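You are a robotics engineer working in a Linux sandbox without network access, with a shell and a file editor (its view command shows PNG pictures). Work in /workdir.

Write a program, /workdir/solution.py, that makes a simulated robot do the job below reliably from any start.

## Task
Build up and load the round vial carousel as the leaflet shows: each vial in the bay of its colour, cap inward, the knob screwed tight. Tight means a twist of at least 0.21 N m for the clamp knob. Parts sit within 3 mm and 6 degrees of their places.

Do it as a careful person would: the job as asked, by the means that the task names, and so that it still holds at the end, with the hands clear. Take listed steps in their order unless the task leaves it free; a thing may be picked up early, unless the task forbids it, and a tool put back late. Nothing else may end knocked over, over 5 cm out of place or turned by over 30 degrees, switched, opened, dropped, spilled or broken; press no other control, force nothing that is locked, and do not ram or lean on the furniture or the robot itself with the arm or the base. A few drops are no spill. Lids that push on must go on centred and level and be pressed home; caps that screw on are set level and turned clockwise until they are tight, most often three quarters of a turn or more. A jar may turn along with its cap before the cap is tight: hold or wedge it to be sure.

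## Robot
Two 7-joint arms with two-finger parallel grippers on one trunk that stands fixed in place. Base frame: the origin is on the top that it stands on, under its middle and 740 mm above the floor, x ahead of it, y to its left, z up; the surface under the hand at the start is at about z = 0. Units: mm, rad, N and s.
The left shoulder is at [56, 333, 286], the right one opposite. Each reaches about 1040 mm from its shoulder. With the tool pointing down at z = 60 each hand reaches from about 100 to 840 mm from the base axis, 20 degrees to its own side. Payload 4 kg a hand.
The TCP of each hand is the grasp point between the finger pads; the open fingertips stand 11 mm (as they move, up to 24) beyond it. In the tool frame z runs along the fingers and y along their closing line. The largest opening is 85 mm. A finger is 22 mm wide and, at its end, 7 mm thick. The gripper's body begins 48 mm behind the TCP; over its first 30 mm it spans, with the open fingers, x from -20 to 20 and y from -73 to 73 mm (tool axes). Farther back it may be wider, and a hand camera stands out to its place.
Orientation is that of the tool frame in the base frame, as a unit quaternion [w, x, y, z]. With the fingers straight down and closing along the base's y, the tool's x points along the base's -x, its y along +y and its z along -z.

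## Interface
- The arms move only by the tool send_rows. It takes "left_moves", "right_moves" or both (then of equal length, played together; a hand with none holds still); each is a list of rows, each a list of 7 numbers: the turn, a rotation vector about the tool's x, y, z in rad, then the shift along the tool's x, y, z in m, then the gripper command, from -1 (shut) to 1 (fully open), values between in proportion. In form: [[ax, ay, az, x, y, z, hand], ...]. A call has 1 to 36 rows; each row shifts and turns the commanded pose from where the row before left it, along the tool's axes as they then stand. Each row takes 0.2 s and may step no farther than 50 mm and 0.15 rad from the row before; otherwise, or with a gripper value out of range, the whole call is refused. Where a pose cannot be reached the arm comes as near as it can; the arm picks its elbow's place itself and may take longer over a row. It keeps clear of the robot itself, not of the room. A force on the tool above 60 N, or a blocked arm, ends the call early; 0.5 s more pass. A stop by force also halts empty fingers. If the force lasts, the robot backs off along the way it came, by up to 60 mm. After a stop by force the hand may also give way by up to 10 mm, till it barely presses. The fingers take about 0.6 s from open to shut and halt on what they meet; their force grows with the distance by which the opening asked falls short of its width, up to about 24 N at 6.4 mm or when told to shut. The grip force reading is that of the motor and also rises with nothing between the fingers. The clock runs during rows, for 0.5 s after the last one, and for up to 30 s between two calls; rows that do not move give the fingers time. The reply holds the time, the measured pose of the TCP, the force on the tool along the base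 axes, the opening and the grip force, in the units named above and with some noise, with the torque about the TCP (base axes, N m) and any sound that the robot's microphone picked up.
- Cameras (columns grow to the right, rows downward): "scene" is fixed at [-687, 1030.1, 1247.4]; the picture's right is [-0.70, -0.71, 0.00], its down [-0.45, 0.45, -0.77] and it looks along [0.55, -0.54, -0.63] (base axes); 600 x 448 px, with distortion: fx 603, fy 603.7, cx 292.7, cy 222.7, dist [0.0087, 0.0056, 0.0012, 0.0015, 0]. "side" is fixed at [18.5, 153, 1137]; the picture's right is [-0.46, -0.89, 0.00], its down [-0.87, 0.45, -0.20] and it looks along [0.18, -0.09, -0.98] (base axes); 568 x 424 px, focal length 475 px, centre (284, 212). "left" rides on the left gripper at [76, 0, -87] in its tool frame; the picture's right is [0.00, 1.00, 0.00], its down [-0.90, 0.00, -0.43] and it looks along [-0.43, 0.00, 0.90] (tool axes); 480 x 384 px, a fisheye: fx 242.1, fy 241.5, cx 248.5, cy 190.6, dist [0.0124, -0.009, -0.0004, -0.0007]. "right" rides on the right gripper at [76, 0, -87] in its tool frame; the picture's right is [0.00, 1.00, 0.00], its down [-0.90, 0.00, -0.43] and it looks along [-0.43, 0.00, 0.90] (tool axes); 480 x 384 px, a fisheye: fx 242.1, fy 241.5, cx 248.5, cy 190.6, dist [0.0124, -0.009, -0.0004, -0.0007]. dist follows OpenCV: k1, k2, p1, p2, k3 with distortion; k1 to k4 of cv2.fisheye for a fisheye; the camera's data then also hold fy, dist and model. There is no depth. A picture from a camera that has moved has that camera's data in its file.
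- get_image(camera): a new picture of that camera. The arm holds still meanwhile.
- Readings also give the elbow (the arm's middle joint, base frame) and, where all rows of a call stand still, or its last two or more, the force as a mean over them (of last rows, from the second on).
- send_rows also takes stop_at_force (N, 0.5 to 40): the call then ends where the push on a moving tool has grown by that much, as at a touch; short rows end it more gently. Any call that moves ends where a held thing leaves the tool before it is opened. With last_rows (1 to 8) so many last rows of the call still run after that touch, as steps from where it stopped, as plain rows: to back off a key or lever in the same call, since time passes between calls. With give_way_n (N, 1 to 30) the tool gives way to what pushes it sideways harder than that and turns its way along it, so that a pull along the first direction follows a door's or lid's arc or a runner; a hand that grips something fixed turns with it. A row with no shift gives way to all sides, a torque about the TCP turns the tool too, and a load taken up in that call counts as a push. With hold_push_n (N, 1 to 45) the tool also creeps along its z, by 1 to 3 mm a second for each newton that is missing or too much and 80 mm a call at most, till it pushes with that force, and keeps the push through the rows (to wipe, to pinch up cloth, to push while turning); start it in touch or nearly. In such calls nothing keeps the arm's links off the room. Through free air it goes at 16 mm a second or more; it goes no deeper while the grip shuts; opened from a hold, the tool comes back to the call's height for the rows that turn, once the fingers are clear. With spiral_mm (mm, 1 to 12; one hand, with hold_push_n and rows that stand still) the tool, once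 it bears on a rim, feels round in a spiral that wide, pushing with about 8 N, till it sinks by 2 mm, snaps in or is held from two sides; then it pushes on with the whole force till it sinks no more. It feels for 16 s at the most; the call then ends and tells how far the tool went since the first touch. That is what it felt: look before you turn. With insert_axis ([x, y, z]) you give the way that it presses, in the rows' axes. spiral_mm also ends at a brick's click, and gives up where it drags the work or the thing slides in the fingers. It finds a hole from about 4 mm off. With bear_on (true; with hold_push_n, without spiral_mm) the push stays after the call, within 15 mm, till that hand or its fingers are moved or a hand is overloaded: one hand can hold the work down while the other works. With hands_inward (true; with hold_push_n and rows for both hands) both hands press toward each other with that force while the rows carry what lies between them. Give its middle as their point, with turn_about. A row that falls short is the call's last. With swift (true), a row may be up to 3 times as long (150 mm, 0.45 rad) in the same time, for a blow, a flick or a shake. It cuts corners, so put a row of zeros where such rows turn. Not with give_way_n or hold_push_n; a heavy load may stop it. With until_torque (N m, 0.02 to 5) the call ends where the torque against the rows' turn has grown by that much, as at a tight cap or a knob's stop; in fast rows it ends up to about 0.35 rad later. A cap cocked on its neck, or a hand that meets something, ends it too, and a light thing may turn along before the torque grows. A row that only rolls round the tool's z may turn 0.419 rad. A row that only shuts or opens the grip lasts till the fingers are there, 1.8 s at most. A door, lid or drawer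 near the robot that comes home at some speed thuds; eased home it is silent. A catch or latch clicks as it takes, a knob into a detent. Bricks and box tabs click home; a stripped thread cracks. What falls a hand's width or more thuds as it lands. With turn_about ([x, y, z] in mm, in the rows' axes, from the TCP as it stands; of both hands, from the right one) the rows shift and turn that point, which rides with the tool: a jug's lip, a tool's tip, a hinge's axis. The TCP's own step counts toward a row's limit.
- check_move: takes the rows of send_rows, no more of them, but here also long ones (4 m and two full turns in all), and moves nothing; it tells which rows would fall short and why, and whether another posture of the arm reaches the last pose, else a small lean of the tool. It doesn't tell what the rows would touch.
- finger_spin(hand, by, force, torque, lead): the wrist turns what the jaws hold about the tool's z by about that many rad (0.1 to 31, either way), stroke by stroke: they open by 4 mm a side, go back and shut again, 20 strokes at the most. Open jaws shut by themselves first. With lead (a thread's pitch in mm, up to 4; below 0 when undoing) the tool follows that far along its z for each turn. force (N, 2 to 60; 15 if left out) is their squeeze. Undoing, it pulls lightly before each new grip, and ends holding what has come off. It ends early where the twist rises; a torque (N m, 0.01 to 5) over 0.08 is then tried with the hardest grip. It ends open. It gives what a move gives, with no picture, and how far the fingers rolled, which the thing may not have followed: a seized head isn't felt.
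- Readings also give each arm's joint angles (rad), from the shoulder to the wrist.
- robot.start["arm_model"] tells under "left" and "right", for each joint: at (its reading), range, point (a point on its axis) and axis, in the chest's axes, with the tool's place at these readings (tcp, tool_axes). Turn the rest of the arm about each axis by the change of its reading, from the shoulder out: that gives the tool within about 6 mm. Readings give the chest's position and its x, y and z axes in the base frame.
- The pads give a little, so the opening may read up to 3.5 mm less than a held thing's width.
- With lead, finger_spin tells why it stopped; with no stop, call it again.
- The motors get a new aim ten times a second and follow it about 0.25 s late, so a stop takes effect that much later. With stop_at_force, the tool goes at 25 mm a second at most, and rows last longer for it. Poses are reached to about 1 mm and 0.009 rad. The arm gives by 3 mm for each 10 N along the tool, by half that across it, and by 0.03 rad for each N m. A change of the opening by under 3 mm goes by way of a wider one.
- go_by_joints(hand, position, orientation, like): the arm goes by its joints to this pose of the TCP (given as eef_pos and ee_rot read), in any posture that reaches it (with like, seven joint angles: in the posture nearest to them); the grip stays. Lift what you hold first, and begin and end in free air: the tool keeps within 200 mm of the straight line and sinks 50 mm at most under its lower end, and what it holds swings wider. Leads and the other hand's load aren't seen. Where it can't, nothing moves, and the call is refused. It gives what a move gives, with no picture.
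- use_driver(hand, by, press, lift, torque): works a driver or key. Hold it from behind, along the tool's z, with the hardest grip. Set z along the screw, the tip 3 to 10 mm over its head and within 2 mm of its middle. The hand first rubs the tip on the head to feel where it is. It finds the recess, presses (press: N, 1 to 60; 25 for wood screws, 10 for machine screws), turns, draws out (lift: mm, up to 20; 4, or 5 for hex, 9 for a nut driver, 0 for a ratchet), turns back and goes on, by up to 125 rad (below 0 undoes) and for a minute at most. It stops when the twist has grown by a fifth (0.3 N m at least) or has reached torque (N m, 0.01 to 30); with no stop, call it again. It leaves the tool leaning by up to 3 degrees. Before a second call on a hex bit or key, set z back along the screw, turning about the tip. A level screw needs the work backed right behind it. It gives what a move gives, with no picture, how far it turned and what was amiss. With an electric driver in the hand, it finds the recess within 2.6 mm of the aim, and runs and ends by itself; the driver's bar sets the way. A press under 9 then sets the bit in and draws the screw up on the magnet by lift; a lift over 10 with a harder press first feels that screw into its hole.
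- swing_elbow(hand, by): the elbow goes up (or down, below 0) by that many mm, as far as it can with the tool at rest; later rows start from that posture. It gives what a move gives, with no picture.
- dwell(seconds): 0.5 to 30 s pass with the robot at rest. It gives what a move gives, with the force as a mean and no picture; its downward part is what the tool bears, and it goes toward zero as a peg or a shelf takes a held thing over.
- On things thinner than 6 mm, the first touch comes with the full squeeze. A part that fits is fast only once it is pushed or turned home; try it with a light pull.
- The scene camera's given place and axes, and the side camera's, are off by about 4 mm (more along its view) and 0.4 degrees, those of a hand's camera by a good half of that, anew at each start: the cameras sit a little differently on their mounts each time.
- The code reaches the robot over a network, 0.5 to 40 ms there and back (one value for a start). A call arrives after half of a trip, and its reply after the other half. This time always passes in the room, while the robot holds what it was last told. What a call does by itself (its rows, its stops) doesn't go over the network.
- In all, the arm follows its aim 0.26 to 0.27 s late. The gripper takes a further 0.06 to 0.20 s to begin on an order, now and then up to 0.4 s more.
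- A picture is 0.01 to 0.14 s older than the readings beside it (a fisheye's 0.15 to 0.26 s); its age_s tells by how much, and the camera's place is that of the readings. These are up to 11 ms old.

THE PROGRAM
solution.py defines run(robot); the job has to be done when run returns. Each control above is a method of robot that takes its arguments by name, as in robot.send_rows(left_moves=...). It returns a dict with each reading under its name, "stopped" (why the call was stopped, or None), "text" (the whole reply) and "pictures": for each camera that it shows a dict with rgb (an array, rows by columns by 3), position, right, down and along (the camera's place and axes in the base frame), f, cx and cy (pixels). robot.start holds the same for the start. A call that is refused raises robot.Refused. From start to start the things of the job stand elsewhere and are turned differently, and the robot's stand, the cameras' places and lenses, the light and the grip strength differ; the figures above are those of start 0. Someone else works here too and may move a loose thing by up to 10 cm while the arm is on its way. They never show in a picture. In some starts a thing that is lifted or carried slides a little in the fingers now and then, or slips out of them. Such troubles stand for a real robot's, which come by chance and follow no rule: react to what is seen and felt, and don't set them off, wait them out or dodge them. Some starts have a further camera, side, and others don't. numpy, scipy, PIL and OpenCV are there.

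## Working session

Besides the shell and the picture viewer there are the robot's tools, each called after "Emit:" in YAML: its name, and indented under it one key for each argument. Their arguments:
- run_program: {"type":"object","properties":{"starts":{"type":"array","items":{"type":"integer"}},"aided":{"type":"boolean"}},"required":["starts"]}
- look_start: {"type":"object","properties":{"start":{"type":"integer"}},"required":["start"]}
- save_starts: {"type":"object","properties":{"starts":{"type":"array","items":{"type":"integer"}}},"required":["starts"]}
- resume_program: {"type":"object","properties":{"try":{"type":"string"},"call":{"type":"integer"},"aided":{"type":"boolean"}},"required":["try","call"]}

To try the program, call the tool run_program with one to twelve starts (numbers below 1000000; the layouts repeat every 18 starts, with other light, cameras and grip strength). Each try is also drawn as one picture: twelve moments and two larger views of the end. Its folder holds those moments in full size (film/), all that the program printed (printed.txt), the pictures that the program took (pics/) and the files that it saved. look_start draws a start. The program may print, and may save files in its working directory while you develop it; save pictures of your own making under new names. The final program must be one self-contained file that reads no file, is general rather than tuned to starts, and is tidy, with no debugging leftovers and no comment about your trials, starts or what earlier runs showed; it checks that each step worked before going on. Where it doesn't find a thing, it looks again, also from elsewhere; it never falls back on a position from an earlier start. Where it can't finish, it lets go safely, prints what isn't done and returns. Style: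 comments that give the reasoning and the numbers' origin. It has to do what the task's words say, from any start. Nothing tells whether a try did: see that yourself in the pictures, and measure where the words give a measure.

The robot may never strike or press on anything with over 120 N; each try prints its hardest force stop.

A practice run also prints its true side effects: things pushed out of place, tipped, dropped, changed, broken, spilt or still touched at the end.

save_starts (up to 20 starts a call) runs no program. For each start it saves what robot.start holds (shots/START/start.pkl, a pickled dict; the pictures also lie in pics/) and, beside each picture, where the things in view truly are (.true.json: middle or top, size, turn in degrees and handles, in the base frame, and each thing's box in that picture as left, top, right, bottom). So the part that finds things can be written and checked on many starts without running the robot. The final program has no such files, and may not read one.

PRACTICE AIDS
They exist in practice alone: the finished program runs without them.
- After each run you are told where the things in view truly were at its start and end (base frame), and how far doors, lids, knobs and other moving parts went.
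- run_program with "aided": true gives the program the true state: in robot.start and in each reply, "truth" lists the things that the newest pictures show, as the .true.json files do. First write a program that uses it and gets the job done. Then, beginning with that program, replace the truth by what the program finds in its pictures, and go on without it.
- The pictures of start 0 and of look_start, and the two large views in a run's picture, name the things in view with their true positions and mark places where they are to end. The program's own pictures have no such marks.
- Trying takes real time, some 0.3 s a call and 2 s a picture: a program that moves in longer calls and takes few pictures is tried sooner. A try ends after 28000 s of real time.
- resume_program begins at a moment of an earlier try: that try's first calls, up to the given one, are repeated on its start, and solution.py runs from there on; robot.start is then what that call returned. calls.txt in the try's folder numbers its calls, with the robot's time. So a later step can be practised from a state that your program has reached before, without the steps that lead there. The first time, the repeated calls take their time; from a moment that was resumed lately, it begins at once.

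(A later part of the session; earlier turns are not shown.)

Emit:
run_program:
  starts: [0,1,2,4,5,6,7,9,10,11,13,14]
  aided: true

```text
start 0: the program ran to its end; ended at 1385 s after 651 calls; force stops 0; side effects: none; picture: runs/019_start0/film.png
truly, at the start (base frame, mm): bay fin middle [232.0, 361.0, 22.0], turned -91.0 degrees; bay fin middle [266.0, 360.0, 22.0], turned -91.0 degrees; bay fin middle [300.0, 360.0, 22.0], turned -91.0 degrees; bay fin middle [334.0, 360.0, 22.0], turned -91.0 degrees; bay fin middle [368.0, 359.0, 22.0], turned -91.0 degrees; bay fin middle [402.0, 359.0, 22.0], turned -91.0 degrees; bay fin middle [436.0, 358.0, 22.0], turned -91.0 degrees; bay fin middle [470.0, 358.0, 22.0], turned -91.0 degrees; end stop middle [159.0, 86.0, 17.0], turned 151.0 degrees; end stop middle [330.0, 270.0, 17.0], turned 22.0 degrees; end stop middle [583.0, 383.0, 17.0], turned 68.0 degrees; end stop middle [144.0, 258.0, 17.0], turned 120.0 degrees; orange cap vial middle [272.0, -244.0, 27.0], turned 156.0 degrees; purple cap vial middle [179.0, -202.0, 27.0], turned -24.0 degrees; teal cap vial middle [318.0, -264.0, 27.0], turned 156.0 degrees; pink cap vial middle [225.0, -222.0, 27.0], turned -24.0 degrees
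truly, at the end (base frame, mm): bay fin middle [254.0, 100.0, 38.0], turned 178.0 degrees; bay fin middle [252.0, 32.0, 38.0], turned 178.0 degrees; bay fin middle [389.0, 161.0, 38.0], turned 88.0 degrees; bay fin middle [322.0, 163.0, 38.0], turned 88.0 degrees; bay fin middle [315.0, -34.0, 38.0], turned -92.0 degrees; bay fin middle [383.0, -36.0, 38.0], turned -92.0 degrees; bay fin middle [449.0, 26.0, 38.0], turned -2.0 degrees; bay fin middle [452.0, 94.0, 38.0], turned -2.0 degrees; end stop middle [348.0, -67.0, 38.0], turned -92.0 degrees; end stop middle [482.0, 60.0, 38.0], turned -2.0 degrees; end stop middle [356.0, 193.0, 38.0], turned -91.0 degrees; end stop middle [222.0, 67.0, 38.0], turned 178.0 degrees; orange cap vial middle [350.0, -28.0, 39.0], turned -2.0 degrees; purple cap vial middle [442.0, 62.0, 39.0], turned -92.0 degrees; teal cap vial middle [355.0, 153.0, 39.0], turned 178.0 degrees; pink cap vial middle [262.0, 65.0, 39.0], turned 88.0 degrees
calls 651 robot time 1385 real 2743

start 1: the program ran to its end; ended at 1377 s after 646 calls; force stops 0; side effects: none; picture: runs/019_start1/film.png
truly, at the start (base frame, mm): bay fin middle [233.0, 356.0, 22.0], turned -90.0 degrees; bay fin middle [267.0, 356.0, 22.0], turned -90.0 degrees; bay fin middle [301.0, 356.0, 22.0], turned -90.0 degrees; bay fin middle [335.0, 356.0, 22.0], turned -90.0 degrees; bay fin middle [369.0, 356.0, 22.0], turned -90.0 degrees; bay fin middle [403.0, 356.0, 22.0], turned -90.0 degrees; bay fin middle [437.0, 356.0, 22.0], turned -90.0 degrees; bay fin middle [471.0, 356.0, 22.0], turned -90.0 degrees; end stop middle [114.0, 207.0, 17.0], turned -8.0 degrees; end stop middle [319.0, 252.0, 17.0], turned -26.0 degrees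; end stop middle [542.0, 356.0, 17.0], turned 28.0 degrees; end stop middle [373.0, 255.0, 17.0], turned -16.0 degrees; orange cap vial middle [302.0, -273.0, 27.0], turned -176.0 degrees; purple cap vial middle [200.0, -279.0, 27.0], turned 4.0 degrees; teal cap vial middle [352.0, -269.0, 27.0], turned -176.0 degrees; pink cap vial middle [250.0, -276.0, 27.0], turned 4.0 degrees
truly, at the end (base frame, mm): bay fin middle [252.0, 95.0, 38.0], turned -180.0 degrees; bay fin middle [252.0, 29.0, 38.0], turned -180.0 degrees; bay fin middle [385.0, 163.0, 38.0], turned 90.0 degrees; bay fin middle [317.0, 163.0, 38.0], turned 90.0 degrees; bay fin middle [318.0, -35.0, 38.0], turned -90.0 degrees; bay fin middle [386.0, -35.0, 38.0], turned -90.0 degrees; bay fin middle [450.0, 30.0, 38.0], turned 0.0 degrees; bay fin middle [450.0, 98.0, 38.0], turned 0.0 degrees; end stop middle [482.0, 65.0, 38.0], turned -180.0 degrees; end stop middle [351.0, 194.0, 38.0], turned -90.0 degrees; end stop middle [352.0, -66.0, 38.0], turned 90.0 degrees; end stop middle [221.0, 63.0, 38.0], turned 0.0 degrees; orange cap vial middle [351.0, -25.0, 39.0], turned 0.0 degrees; purple cap vial middle [442.0, 65.0, 39.0], turned -90.0 degrees; teal cap vial middle [352.0, 155.0, 39.0], turned -180.0 degrees; pink cap vial middle [261.0, 63.0, 39.0], turned 90.0 degrees
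calls 646 robot time 1377 real 2829

start 2: the program ran to its end; ended at 1339 s after 648 calls; force stops 0; side effects: none; picture: runs/019_start2/film.png
truly, at the start (base frame, mm): bay fin middle [233.0, 437.0, 22.0], turned -88.0 degrees; bay fin middle [267.0, 439.0, 22.0], turned -88.0 degrees; bay fin middle [301.0, 440.0, 22.0], turned -88.0 degrees; bay fin middle [335.0, 442.0, 22.0], turned -88.0 degrees; bay fin middle [369.0, 443.0, 22.0], turned -88.0 degrees; bay fin middle [403.0, 444.0, 22.0], turned -88.0 degrees; bay fin middle [437.0, 446.0, 22.0], turned -88.0 degrees; bay fin middle [471.0, 447.0, 22.0], turned -88.0 degrees; end stop middle [544.0, 451.0, 17.0], turned -161.0 degrees; end stop middle [398.0, 345.0, 17.0], turned 84.0 degrees; end stop middle [133.0, 422.0, 17.0], turned -117.0 degrees; end stop middle [495.0, 355.0, 17.0], turned -82.0 degrees; orange cap vial middle [271.0, -145.0, 27.0], turned 161.0 degrees; purple cap vial middle [174.0, -111.0, 27.0], turned -19.0 degrees; teal cap vial middle [318.0, -162.0, 27.0], turned 161.0 degrees; pink cap vial middle [221.0, -128.0, 27.0], turned -19.0 degrees
truly, at the end (base frame, mm): bay fin middle [253.0, 192.0, 38.0], turned -178.0 degrees; bay fin middle [316.0, 262.0, 38.0], turned 92.0 degrees; bay fin middle [256.0, 126.0, 38.0], turned -178.0 degrees; bay fin middle [381.0, 264.0, 38.0], turned 92.0 degrees; bay fin middle [323.0, 64.0, 38.0], turned -88.0 degrees; bay fin middle [391.0, 66.0, 38.0], turned -88.0 degrees; bay fin middle [453.0, 134.0, 38.0], turned 2.0 degrees; bay fin middle [451.0, 202.0, 38.0], turned 2.0 degrees; end stop middle [482.0, 169.0, 38.0], turned -178.0 degrees; end stop middle [348.0, 294.0, 38.0], turned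 92.0 degrees; end stop middle [223.0, 158.0, 38.0], turned -178.0 degrees; end stop middle [358.0, 34.0, 38.0], turned 92.0 degrees; orange cap vial middle [356.0, 74.0, 39.0], turned 2.0 degrees; purple cap vial middle [443.0, 168.0, 39.0], turned -88.0 degrees; teal cap vial middle [350.0, 254.0, 39.0], turned -178.0 degrees; pink cap vial middle [262.0, 161.0, 39.0], turned 92.0 degrees
[395] Trouble: the end stop was no longer in its place
[408] Trouble: go_by_joints was refused: it found no way there; nothing moved
[411] Trouble: go_by_joints was refused: it found no way there; nothing moved
[413] Trouble: go_by_joints was refused: it found no way there; nothing moved
calls 648 robot time 1339 real 2760

start 4: the program ran to its end; ended at 1350 s after 635 calls; force stops 0; side effects: none; picture: runs/019_start4/film.png
truly, at the start (base frame, mm): bay fin middle [207.0, 358.0, 22.0], turned -91.0 degrees; bay fin middle [241.0, 358.0, 22.0], turned -91.0 degrees; bay fin middle [275.0, 357.0, 22.0], turned -91.0 degrees; bay fin middle [309.0, 357.0, 22.0], turned -91.0 degrees; bay fin middle [343.0, 356.0, 22.0], turned -91.0 degrees; bay fin middle [377.0, 355.0, 22.0], turned -91.0 degrees; bay fin middle [411.0, 355.0, 22.0], turned -91.0 degrees; bay fin middle [445.0, 354.0, 22.0], turned -91.0 degrees; end stop middle [83.0, 95.0, 17.0], turned -157.0 degrees; end stop middle [402.0, 259.0, 17.0], turned -70.0 degrees; end stop middle [157.0, 158.0, 17.0], turned 62.0 degrees; end stop middle [475.0, 265.0, 17.0], turned 156.0 degrees; orange cap vial middle [300.0, -262.0, 27.0], turned -162.0 degrees; purple cap vial middle [203.0, -293.0, 27.0], turned 18.0 degrees; teal cap vial middle [348.0, -247.0, 27.0], turned -162.0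 degrees; pink cap vial middle [250.0, -278.0, 27.0], turned 18.0 degrees
truly, at the end (base frame, mm): bay fin middle [254.0, 99.0, 38.0], turned 179.0 degrees; bay fin middle [253.0, 31.0, 38.0], turned 179.0 degrees; bay fin middle [388.0, 162.0, 38.0], turned 89.0 degrees; bay fin middle [320.0, 163.0, 38.0], turned 89.0 degrees; bay fin middle [317.0, -35.0, 38.0], turned -91.0 degrees; bay fin middle [385.0, -36.0, 38.0], turned -91.0 degrees; bay fin middle [451.0, 29.0, 38.0], turned -1.0 degrees; bay fin middle [452.0, 95.0, 38.0], turned -1.0 degrees; end stop middle [350.0, -66.0, 38.0], turned 89.0 degrees; end stop middle [222.0, 66.0, 38.0], turned 179.0 degrees; end stop middle [483.0, 61.0, 38.0], turned -1.0 degrees; end stop middle [355.0, 194.0, 38.0], turned -91.0 degrees; orange cap vial middle [350.0, -26.0, 39.0], turned -1.0 degrees; purple cap vial middle [443.0, 63.0, 39.0], turned -91.0 degrees; teal cap vial middle [354.0, 153.0, 39.0], turned 179.0 degrees; pink cap vial middle [263.0, 64.0, 39.0], turned 89.0 degrees
calls 635 robot time 1350 real 2731

start 5: the program ran to its end; ended at 1474 s after 675 calls; force stops 0; side effects: none; picture: runs/019_start5/film.png
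truly, at the start (base frame, mm): bay fin middle [205.0, 345.0, 22.0], turned -92.0 degrees; bay fin middle [239.0, 344.0, 22.0], turned -92.0 degrees; bay fin middle [273.0, 343.0, 22.0], turned -92.0 degrees; bay fin middle [307.0, 341.0, 22.0], turned -92.0 degrees; bay fin middle [341.0, 340.0, 22.0], turned -92.0 degrees; bay fin middle [375.0, 339.0, 22.0], turned -92.0 degrees; bay fin middle [409.0, 338.0, 22.0], turned -92.0 degrees; bay fin middle [443.0, 337.0, 22.0], turned -92.0 degrees; end stop middle [162.0, 134.0, 17.0], turned -6.0 degrees; end stop middle [564.0, 325.0, 17.0], turned 42.0 degrees; end stop middle [451.0, 232.0, 17.0], turned -91.0 degrees; end stop middle [534.0, 277.0, 17.0], turned -89.0 degrees; orange cap vial middle [341.0, -221.0, 27.0], turned -172.0 degrees; purple cap vial middle [240.0, -235.0, 27.0], turned 8.0 degrees; teal cap vial middle [391.0, -215.0, 27.0], turned -172.0 degrees; pink cap vial middle [289.0, -228.0, 27.0], turned 8.0 degrees
truly, at the end (base frame, mm): bay fin middle [385.0, 163.0, 38.0], turned 89.0 degrees; bay fin middle [320.0, 164.0, 38.0], turned 89.0 degrees; bay fin middle [316.0, -35.0, 38.0], turned -91.0 degrees; bay fin middle [450.0, 29.0, 38.0], turned -1.0 degrees; bay fin middle [366.0, 327.0, 18.0], turned -106.0 degrees; bay fin middle [384.0, -36.0, 38.0], turned -91.0 degrees; bay fin middle [393.0, 339.0, 16.0], turned -92.0 degrees; bay fin middle [451.0, 95.0, 38.0], turned -1.0 degrees; end stop middle [350.0, -67.0, 38.0], turned 89.0 degrees; end stop middle [482.0, 63.0, 38.0], turned 179.0 degrees; end stop middle [353.0, 194.0, 38.0], turned 89.0 degrees; end stop middle [222.0, 66.0, 38.0], turned -1.0 degrees; orange cap vial middle [350.0, -27.0, 39.0], turned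 1.0 degrees; purple cap vial middle [442.0, 63.0, 39.0], turned -91.0 degrees; teal cap vial middle [353.0, 153.0, 39.0], turned 179.0 degrees; pink cap vial middle [262.0, 64.0, 39.0], turned 89.0 degrees
[96] Trouble: the left arm did not arrive: stopped (left hand): the held thing left the tool; the commanded pose is now the measured one
[105] Trouble: the fin slipped out of the fingers
[148] Trouble: the left arm did not arrive: stopped (left hand): the held thing left the tool; the commanded pose is now the measured one
[157] Trouble: the fin slipped out of the fingers
[573] Trouble: the left arm did not arrive: stopped (left hand): the held thing left the tool; the commanded pose is now the measured one
[582] Trouble: the spider slipped out of the fingers
[628] Trouble: the knob would not go in
calls 675 robot time 1474 real 3062

start 6: the program ran to its end; ended at 1417 s after 655 calls; force stops 0; side effects: none; picture: runs/019_start6/film.png
truly, at the start (base frame, mm): bay fin middle [235.0, 355.0, 22.0], turned -91.0 degrees; bay fin middle [269.0, 354.0, 22.0], turned -91.0 degrees; bay fin middle [303.0, 353.0, 22.0], turned -91.0 degrees; bay fin middle [337.0, 353.0, 22.0], turned -91.0 degrees; bay fin middle [371.0, 352.0, 22.0], turned -91.0 degrees; bay fin middle [405.0, 351.0, 22.0], turned -91.0 degrees; bay fin middle [439.0, 351.0, 22.0], turned -91.0 degrees; bay fin middle [473.0, 350.0, 22.0], turned -91.0 degrees; end stop middle [266.0, 251.0, 17.0], turned 32.0 degrees; end stop middle [345.0, 252.0, 17.0], turned 142.0 degrees; end stop middle [146.0, 87.0, 17.0], turned -108.0 degrees; end stop middle [463.0, 249.0, 17.0], turned -51.0 degrees; orange cap vial middle [335.0, -267.0, 27.0], turned -176.0 degrees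; purple cap vial middle [233.0, -274.0, 27.0], turned 4.0 degrees; teal cap vial middle [385.0, -264.0, 27.0], turned -176.0 degrees; pink cap vial middle [283.0, -271.0, 27.0], turned 4.0 degrees
truly, at the end (base frame, mm): bay fin middle [311.0, 159.0, 38.0], turned 93.0 degrees; bay fin middle [377.0, 164.0, 38.0], turned 93.0 degrees; bay fin middle [306.0, 353.0, 22.0], turned -91.0 degrees; bay fin middle [323.0, -38.0, 38.0], turned -87.0 degrees; bay fin middle [451.0, 37.0, 38.0], turned 3.0 degrees; bay fin middle [390.0, -34.0, 38.0], turned -87.0 degrees; bay fin middle [440.0, 351.0, 22.0], turned -91.0 degrees; bay fin middle [448.0, 102.0, 38.0], turned 3.0 degrees; end stop middle [359.0, -67.0, 38.0], turned -87.0 degrees; end stop middle [221.0, 55.0, 38.0], turned -177.0 degrees; end stop middle [343.0, 192.0, 38.0], turned -87.0 degrees; end stop middle [481.0, 71.0, 38.0], turned -177.0 degrees; orange cap vial middle [356.0, -28.0, 39.0], turned 3.0 degrees; purple cap vial middle [441.0, 68.0, 39.0], turned -87.0 degrees; teal cap vial middle [345.0, 152.0, 39.0], turned -176.0 degrees; pink cap vial middle [261.0, 57.0, 39.0], turned 94.0 degrees
[133] Trouble: the left arm did not arrive: stopped (left hand): the held thing left the tool; the commanded pose is now the measured one
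[142] Trouble: the fin slipped out of the fingers
[258] Trouble: the right arm did not arrive: stopped (right hand): the held thing left the tool; the commanded pose is now the measured one
[267] Trouble: the fin slipped out of the fingers
calls 655 robot time 1418 real 2788

start 7: the program ran to its end; ended at 1353 s after 652 calls; force stops 0; side effects: none; picture: runs/019_start7/film.png
truly, at the start (base frame, mm): bay fin middle [233.0, 456.0, 22.0], turned -90.0 degrees; bay fin middle [267.0, 456.0, 22.0], turned -90.0 degrees; bay fin middle [301.0, 456.0, 22.0], turned -90.0 degrees; bay fin middle [335.0, 456.0, 22.0], turned -90.0 degrees; bay fin middle [369.0, 456.0, 22.0], turned -90.0 degrees; bay fin middle [403.0, 456.0, 22.0], turned -90.0 degrees; bay fin middle [437.0, 456.0, 22.0], turned -90.0 degrees; bay fin middle [471.0, 456.0, 22.0], turned -90.0 degrees; end stop middle [161.0, 363.0, 17.0], turned 168.0 degrees; end stop middle [152.0, 251.0, 17.0], turned 146.0 degrees; end stop middle [105.0, 426.0, 17.0], turned 126.0 degrees; end stop middle [555.0, 451.0, 17.0], turned 30.0 degrees; orange cap vial middle [290.0, -63.0, 27.0], turned -172.0 degrees; purple cap vial middle [189.0, -78.0, 27.0], turned 8.0 degrees; teal cap vial middle [339.0, -56.0, 27.0], turned -172.0 degrees; pink cap vial middle [238.0, -71.0, 27.0], turned 8.0 degrees
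truly, at the end (base frame, mm): bay fin middle [318.0, 262.0, 38.0], turned 90.0 degrees; bay fin middle [252.0, 129.0, 38.0], turned 180.0 degrees; bay fin middle [386.0, 261.0, 38.0], turned 90.0 degrees; bay fin middle [319.0, 63.0, 38.0], turned -90.0 degrees; bay fin middle [370.0, 457.0, 22.0], turned -90.0 degrees; bay fin middle [385.0, 63.0, 38.0], turned -90.0 degrees; bay fin middle [450.0, 128.0, 38.0], turned 0.0 degrees; bay fin middle [450.0, 196.0, 38.0], turned 0.0 degrees; end stop middle [482.0, 162.0, 38.0], turned 0.0 degrees; end stop middle [221.0, 163.0, 38.0], turned 0.0 degrees; end stop middle [352.0, 293.0, 38.0], turned 90.0 degrees; end stop middle [553.0, 427.0, 17.0], turned 17.0 degrees; orange cap vial middle [351.0, 72.0, 39.0], turned 0.0 degrees; purple cap vial middle [442.0, 163.0, 39.0], turned -90.0 degrees; teal cap vial middle [352.0, 252.0, 39.0], turned 180.0 degrees; pink cap vial middle [261.0, 162.0, 39.0], turned 90.0 degrees
[156] Trouble: the fin slipped out of the fingers
[296] Trouble: the left arm did not arrive: stopped (left hand): the held thing left the tool; the commanded pose is now the measured one
[305] Trouble: the end stop slipped out of the fingers
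[550] Trouble: the collar would not go in
calls 652 robot time 1353 real 2625

start 9: the program ran to its end; ended at 1333 s after 623 calls; force stops 0; side effects: none; picture: runs/019_start9/film.png
truly, at the start (base frame, mm): bay fin middle [233.0, 356.0, 22.0], turned -90.0 degrees; bay fin middle [267.0, 356.0, 22.0], turned -90.0 degrees; bay fin middle [301.0, 356.0, 22.0], turned -90.0 degrees; bay fin middle [335.0, 356.0, 22.0], turned -90.0 degrees; bay fin middle [369.0, 356.0, 22.0], turned -90.0 degrees; bay fin middle [403.0, 356.0, 22.0], turned -90.0 degrees; bay fin middle [437.0, 356.0, 22.0], turned -90.0 degrees; bay fin middle [471.0, 356.0, 22.0], turned -90.0 degrees; end stop middle [208.0, 255.0, 17.0], turned 24.0 degrees; end stop middle [115.0, 109.0, 17.0], turned -50.0 degrees; end stop middle [268.0, 241.0, 17.0], turned -69.0 degrees; end stop middle [377.0, 259.0, 17.0], turned -157.0 degrees; orange cap vial middle [273.0, -220.0, 27.0], turned -179.0 degrees; purple cap vial middle [171.0, -221.0, 27.0], turned 1.0 degrees; teal cap vial middle [323.0, -219.0, 27.0], turned -179.0 degrees; pink cap vial middle [221.0, -221.0, 27.0], turned 1.0 degrees
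truly, at the end (base frame, mm): bay fin middle [253.0, 98.0, 38.0], turned 179.0 degrees; bay fin middle [252.0, 32.0, 38.0], turned 179.0 degrees; bay fin middle [387.0, 161.0, 38.0], turned 89.0 degrees; bay fin middle [319.0, 163.0, 38.0], turned 89.0 degrees; bay fin middle [315.0, -34.0, 38.0], turned -91.0 degrees; bay fin middle [383.0, -36.0, 38.0], turned -91.0 degrees; bay fin middle [450.0, 27.0, 38.0], turned -1.0 degrees; bay fin middle [451.0, 95.0, 38.0], turned -1.0 degrees; end stop middle [221.0, 66.0, 38.0], turned 179.0 degrees; end stop middle [348.0, -67.0, 38.0], turned 89.0 degrees; end stop middle [482.0, 60.0, 38.0], turned -1.0 degrees; end stop middle [354.0, 194.0, 38.0], turned -91.0 degrees; orange cap vial middle [349.0, -26.0, 39.0], turned 179.0 degrees; purple cap vial middle [441.0, 61.0, 39.0], turned 89.0 degrees; teal cap vial middle [352.0, 153.0, 39.0], turned 179.0 degrees; pink cap vial middle [261.0, 65.0, 39.0], turned 89.0 degrees
calls 623 robot time 1333 real 2765

start 10: the program ran to its end; ended at 1519 s after 744 calls; force stops 0; side effects: none; picture: runs/019_start10/film.png
truly, at the start (base frame, mm): bay fin middle [233.0, 456.0, 22.0], turned -90.0 degrees; bay fin middle [267.0, 456.0, 22.0], turned -90.0 degrees; bay fin middle [301.0, 456.0, 22.0], turned -90.0 degrees; bay fin middle [335.0, 456.0, 22.0], turned -90.0 degrees; bay fin middle [369.0, 456.0, 22.0], turned -90.0 degrees; bay fin middle [403.0, 456.0, 22.0], turned -90.0 degrees; bay fin middle [437.0, 456.0, 22.0], turned -90.0 degrees; bay fin middle [471.0, 456.0, 22.0], turned -90.0 degrees; end stop middle [171.0, 218.0, 17.0], turned 144.0 degrees; end stop middle [158.0, 434.0, 17.0], turned 60.0 degrees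; end stop middle [421.0, 362.0, 17.0], turned -167.0 degrees; end stop middle [566.0, 461.0, 17.0], turned 123.0 degrees; orange cap vial middle [274.0, -171.0, 27.0], turned -165.0 degrees; purple cap vial middle [176.0, -197.0, 27.0], turned 15.0 degrees; teal cap vial middle [323.0, -158.0, 27.0], turned -165.0 degrees; pink cap vial middle [224.0, -184.0, 27.0], turned 15.0 degrees
truly, at the end (base frame, mm): bay fin middle [252.0, 193.0, 38.0], turned -179.0 degrees; bay fin middle [254.0, 125.0, 38.0], turned -179.0 degrees; bay fin middle [316.0, 259.0, 38.0], turned 91.0 degrees; bay fin middle [384.0, 261.0, 38.0], turned 91.0 degrees; bay fin middle [320.0, 62.0, 38.0], turned -89.0 degrees; bay fin middle [388.0, 63.0, 38.0], turned -89.0 degrees; bay fin middle [451.0, 130.0, 38.0], turned 1.0 degrees; bay fin middle [450.0, 198.0, 38.0], turned 1.0 degrees; end stop middle [355.0, 31.0, 38.0], turned -89.0 degrees; end stop middle [222.0, 159.0, 38.0], turned 1.0 degrees; end stop middle [482.0, 164.0, 38.0], turned -179.0 degrees; end stop middle [349.0, 292.0, 38.0], turned 91.0 degrees; orange cap vial middle [353.0, 71.0, 39.0], turned 1.0 degrees; purple cap vial middle [441.0, 165.0, 39.0], turned -89.0 degrees; teal cap vial middle [351.0, 251.0, 39.0], turned -179.0 degrees; pink cap vial middle [261.0, 159.0, 39.0], turned 91.0 degrees
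[371] Trouble: the end stop at the orange bay would not go in
[426] Trouble: go_by_joints was refused: it found no way there; nothing moved
[427] Trouble: go_by_joints was refused: it found no way there; nothing moved
[431] Trouble: go_by_joints was refused: it found no way there; nothing moved
[634] Trouble: the collar would not go in
calls 744 robot time 1519 real 3085

start 11: the program ran to its end; ended at 1315 s after 627 calls; force stops 0; side effects: none; picture: runs/019_start11/film.png
truly, at the start (base frame, mm): bay fin middle [232.0, 552.0, 22.0], turned -90.0 degrees; bay fin middle [266.0, 552.0, 22.0], turned -90.0 degrees; bay fin middle [300.0, 552.0, 22.0], turned -90.0 degrees; bay fin middle [334.0, 552.0, 22.0], turned -90.0 degrees; bay fin middle [368.0, 552.0, 22.0], turned -90.0 degrees; bay fin middle [402.0, 552.0, 22.0], turned -90.0 degrees; bay fin middle [436.0, 552.0, 22.0], turned -90.0 degrees; bay fin middle [470.0, 552.0, 22.0], turned -90.0 degrees; end stop middle [429.0, 465.0, 17.0], turned -41.0 degrees; end stop middle [152.0, 376.0, 17.0], turned 2.0 degrees; end stop middle [81.0, 459.0, 17.0], turned -149.0 degrees; end stop middle [583.0, 542.0, 17.0], turned -159.0 degrees; orange cap vial middle [340.0, -13.0, 27.0], turned -168.0 degrees; purple cap vial middle [240.0, -35.0, 27.0], turned 12.0 degrees; teal cap vial middle [389.0, -3.0, 27.0], turned -168.0 degrees; pink cap vial middle [289.0, -24.0, 27.0], turned 12.0 degrees
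truly, at the end (base frame, mm): bay fin middle [253.0, 299.0, 38.0], turned 179.0 degrees; bay fin middle [451.0, 295.0, 38.0], turned -1.0 degrees; bay fin middle [253.0, 231.0, 38.0], turned 179.0 degrees; bay fin middle [385.0, 165.0, 38.0], turned -91.0 degrees; bay fin middle [319.0, 363.0, 38.0], turned 89.0 degrees; bay fin middle [451.0, 229.0, 38.0], turned -1.0 degrees; bay fin middle [387.0, 362.0, 38.0], turned 89.0 degrees; bay fin middle [317.0, 165.0, 38.0], turned -91.0 degrees; end stop middle [482.0, 262.0, 38.0], turned -1.0 degrees; end stop middle [222.0, 265.0, 38.0], turned 179.0 degrees; end stop middle [354.0, 394.0, 38.0], turned 89.0 degrees; end stop middle [350.0, 133.0, 38.0], turned -91.0 degrees; orange cap vial middle [350.0, 173.0, 39.0], turned -1.0 degrees; purple cap vial middle [442.0, 263.0, 39.0], turned -91.0 degrees; teal cap vial middle [354.0, 355.0, 39.0], turned 179.0 degrees; pink cap vial middle [262.0, 264.0, 39.0], turned 89.0 degrees
calls 627 robot time 1315 real 2591

start 13: the program ran to its end; ended at 1479 s after 682 calls; force stops 0; side effects: none; picture: runs/019_start13/film.png
truly, at the start (base frame, mm): bay fin middle [196.0, 355.0, 22.0], turned -89.0 degrees; bay fin middle [230.0, 356.0, 22.0], turned -89.0 degrees; bay fin middle [264.0, 357.0, 22.0], turned -89.0 degrees; bay fin middle [298.0, 357.0, 22.0], turned -89.0 degrees; bay fin middle [332.0, 358.0, 22.0], turned -89.0 degrees; bay fin middle [366.0, 358.0, 22.0], turned -89.0 degrees; bay fin middle [400.0, 359.0, 22.0], turned -89.0 degrees; bay fin middle [434.0, 359.0, 22.0], turned -89.0 degrees; end stop middle [165.0, 259.0, 17.0], turned -25.0 degrees; end stop middle [438.0, 246.0, 17.0], turned 127.0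 degrees; end stop middle [379.0, 251.0, 17.0], turned 31.0 degrees; end stop middle [495.0, 319.0, 17.0], turned -90.0 degrees; orange cap vial middle [274.0, -274.0, 27.0], turned 161.0 degrees; purple cap vial middle [177.0, -241.0, 27.0], turned -19.0 degrees; teal cap vial middle [321.0, -291.0, 27.0], turned 161.0 degrees; pink cap vial middle [224.0, -257.0, 27.0], turned -19.0 degrees
truly, at the end (base frame, mm): bay fin middle [252.0, 97.0, 38.0], turned 180.0 degrees; bay fin middle [253.0, 29.0, 38.0], turned 180.0 degrees; bay fin middle [386.0, 162.0, 38.0], turned 90.0 degrees; bay fin middle [318.0, 162.0, 38.0], turned 90.0 degrees; bay fin middle [319.0, -36.0, 38.0], turned -90.0 degrees; bay fin middle [385.0, -36.0, 38.0], turned -90.0 degrees; bay fin middle [450.0, 29.0, 38.0], turned 0.0 degrees; bay fin middle [451.0, 97.0, 38.0], turned 0.0 degrees; end stop middle [351.0, -67.0, 38.0], turned -90.0 degrees; end stop middle [482.0, 62.0, 38.0], turned 0.0 degrees; end stop middle [352.0, 193.0, 38.0], turned 90.0 degrees; end stop middle [221.0, 63.0, 38.0], turned 0.0 degrees; orange cap vial middle [352.0, -28.0, 39.0], turned 180.0 degrees; purple cap vial middle [443.0, 63.0, 39.0], turned -90.0 degrees; teal cap vial middle [352.0, 153.0, 39.0], turned 179.0 degrees; pink cap vial middle [261.0, 64.0, 39.0], turned -90.0 degrees
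[606] Trouble: the fingers did not close on the spider
[618] Trouble: the spider was no longer in its place
calls 682 robot time 1479 real 2870

start 14: the program ran to its end; ended at 1487 s after 699 calls; force stops 0; side effects: none; picture: runs/019_start14/film.png
truly, at the start (base frame, mm): bay fin middle [233.0, 356.0, 22.0], turned -90.0 degrees; bay fin middle [267.0, 356.0, 22.0], turned -90.0 degrees; bay fin middle [301.0, 356.0, 22.0], turned -90.0 degrees; bay fin middle [335.0, 356.0, 22.0], turned -90.0 degrees; bay fin middle [369.0, 356.0, 22.0], turned -90.0 degrees; bay fin middle [403.0, 356.0, 22.0], turned -90.0 degrees; bay fin middle [437.0, 356.0, 22.0], turned -90.0 degrees; bay fin middle [471.0, 356.0, 22.0], turned -90.0 degrees; end stop middle [211.0, 249.0, 17.0], turned 100.0 degrees; end stop middle [91.0, 98.0, 17.0], turned 123.0 degrees; end stop middle [353.0, 275.0, 17.0], turned -102.0 degrees; end stop middle [577.0, 380.0, 17.0], turned -151.0 degrees; orange cap vial middle [267.0, -281.0, 27.0], turned 171.0 degrees; purple cap vial middle [166.0, -266.0, 27.0], turned -8.0 degrees; teal cap vial middle [316.0, -288.0, 27.0], turned 171.0 degrees; pink cap vial middle [215.0, -273.0, 27.0], turned -8.0 degrees
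truly, at the end (base frame, mm): bay fin middle [255.0, 22.0, 38.0], turned -176.0 degrees; bay fin middle [375.0, 164.0, 38.0], turned 94.0 degrees; bay fin middle [310.0, 159.0, 38.0], turned 94.0 degrees; bay fin middle [324.0, -39.0, 38.0], turned -86.0 degrees; bay fin middle [429.0, 236.0, 2.0], turned -87.0 degrees; bay fin middle [392.0, -34.0, 38.0], turned -86.0 degrees; bay fin middle [452.0, 36.0, 38.0], turned 4.0 degrees; bay fin middle [447.0, 104.0, 38.0], turned 4.0 degrees; end stop middle [480.0, 73.0, 38.0], turned 4.0 degrees; end stop middle [341.0, 192.0, 38.0], turned 94.0 degrees; end stop middle [221.0, 52.0, 38.0], turned -176.0 degrees; end stop middle [360.0, -67.0, 38.0], turned -86.0 degrees; orange cap vial middle [357.0, -28.0, 39.0], turned 4.0 degrees; purple cap vial middle [442.0, 70.0, 39.0], turned -86.0 degrees; teal cap vial middle [345.0, 153.0, 39.0], turned -176.0 degrees; pink cap vial middle [260.0, 55.0, 39.0], turned 94.0 degrees
[94] Trouble: the left arm did not arrive: stopped (left hand): the held thing left the tool; the commanded pose is now the measured one
[103] Trouble: the fin slipped out of the fingers
[336] Trouble: the end stop at the pink bay would not go in
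calls 699 robot time 1488 real 3052
```

```bash
cd /workdir; ls; wc -l prog/*.py src/*.py; ls runs 2>/dev/null | tail -30
```

```text
__pycache__
build.sh
cal0.py
cal1.py
cal2.py
dev.py
ed.py
lab.py
lg.sh
meas.py
mock.py
pics
prog
runs
shots
solution.py
src
start0
t1.py
t10.py
t11.py
t12.py
t13.py
t14.py
t15.py
t16.py
t2.py
t3.py
t4.py
t5.py
t6.py
t7.py
t8.py
t9.py
t_dbg.py
t_disc.py
t_ik.py
t_mock.py
t_park.py
tmp
truth.py
v.py
   139 prog/a_geometry.py
   123 prog/b_robot.py
   239 prog/c_vision.py
   201 prog/d_kit.py
   193 prog/e_arm.py
   184 prog/f_table.py
   187 prog/g_cell.py
   123 prog/h_plan.py
   268 prog/i_job.py
    83 src/base.py
   119 src/dev_log.py
    28 src/dev_noise.py
    18 src/dev_survey.py
    28 src/fit0.py
    48 src/k0.py
    23 src/p1.py
    28 src/p10.py
    12 src/p11.py
    28 src/p2.py
    32 src/p3.py
    37 src/p4.py
    19 src/p5.py
    11 src/p6.py
    18 src/p7.py
    18 src/p8.py
    18 src/p9.py
    42 src/probe_lib.py
  2267 total
015_start3
016_start1
016_start10
016_start11
016_start13
016_start14
016_start15
016_start17
016_start2
016_start4
016_start5
016_start7
016_start8
017_start0
017_start1
017_start2
018_start0
018_start2
019_start0
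019_start1
019_start10
019_start11
019_start13
019_start14
019_start2
019_start4
019_start5
019_start6
019_start7
019_start9
```

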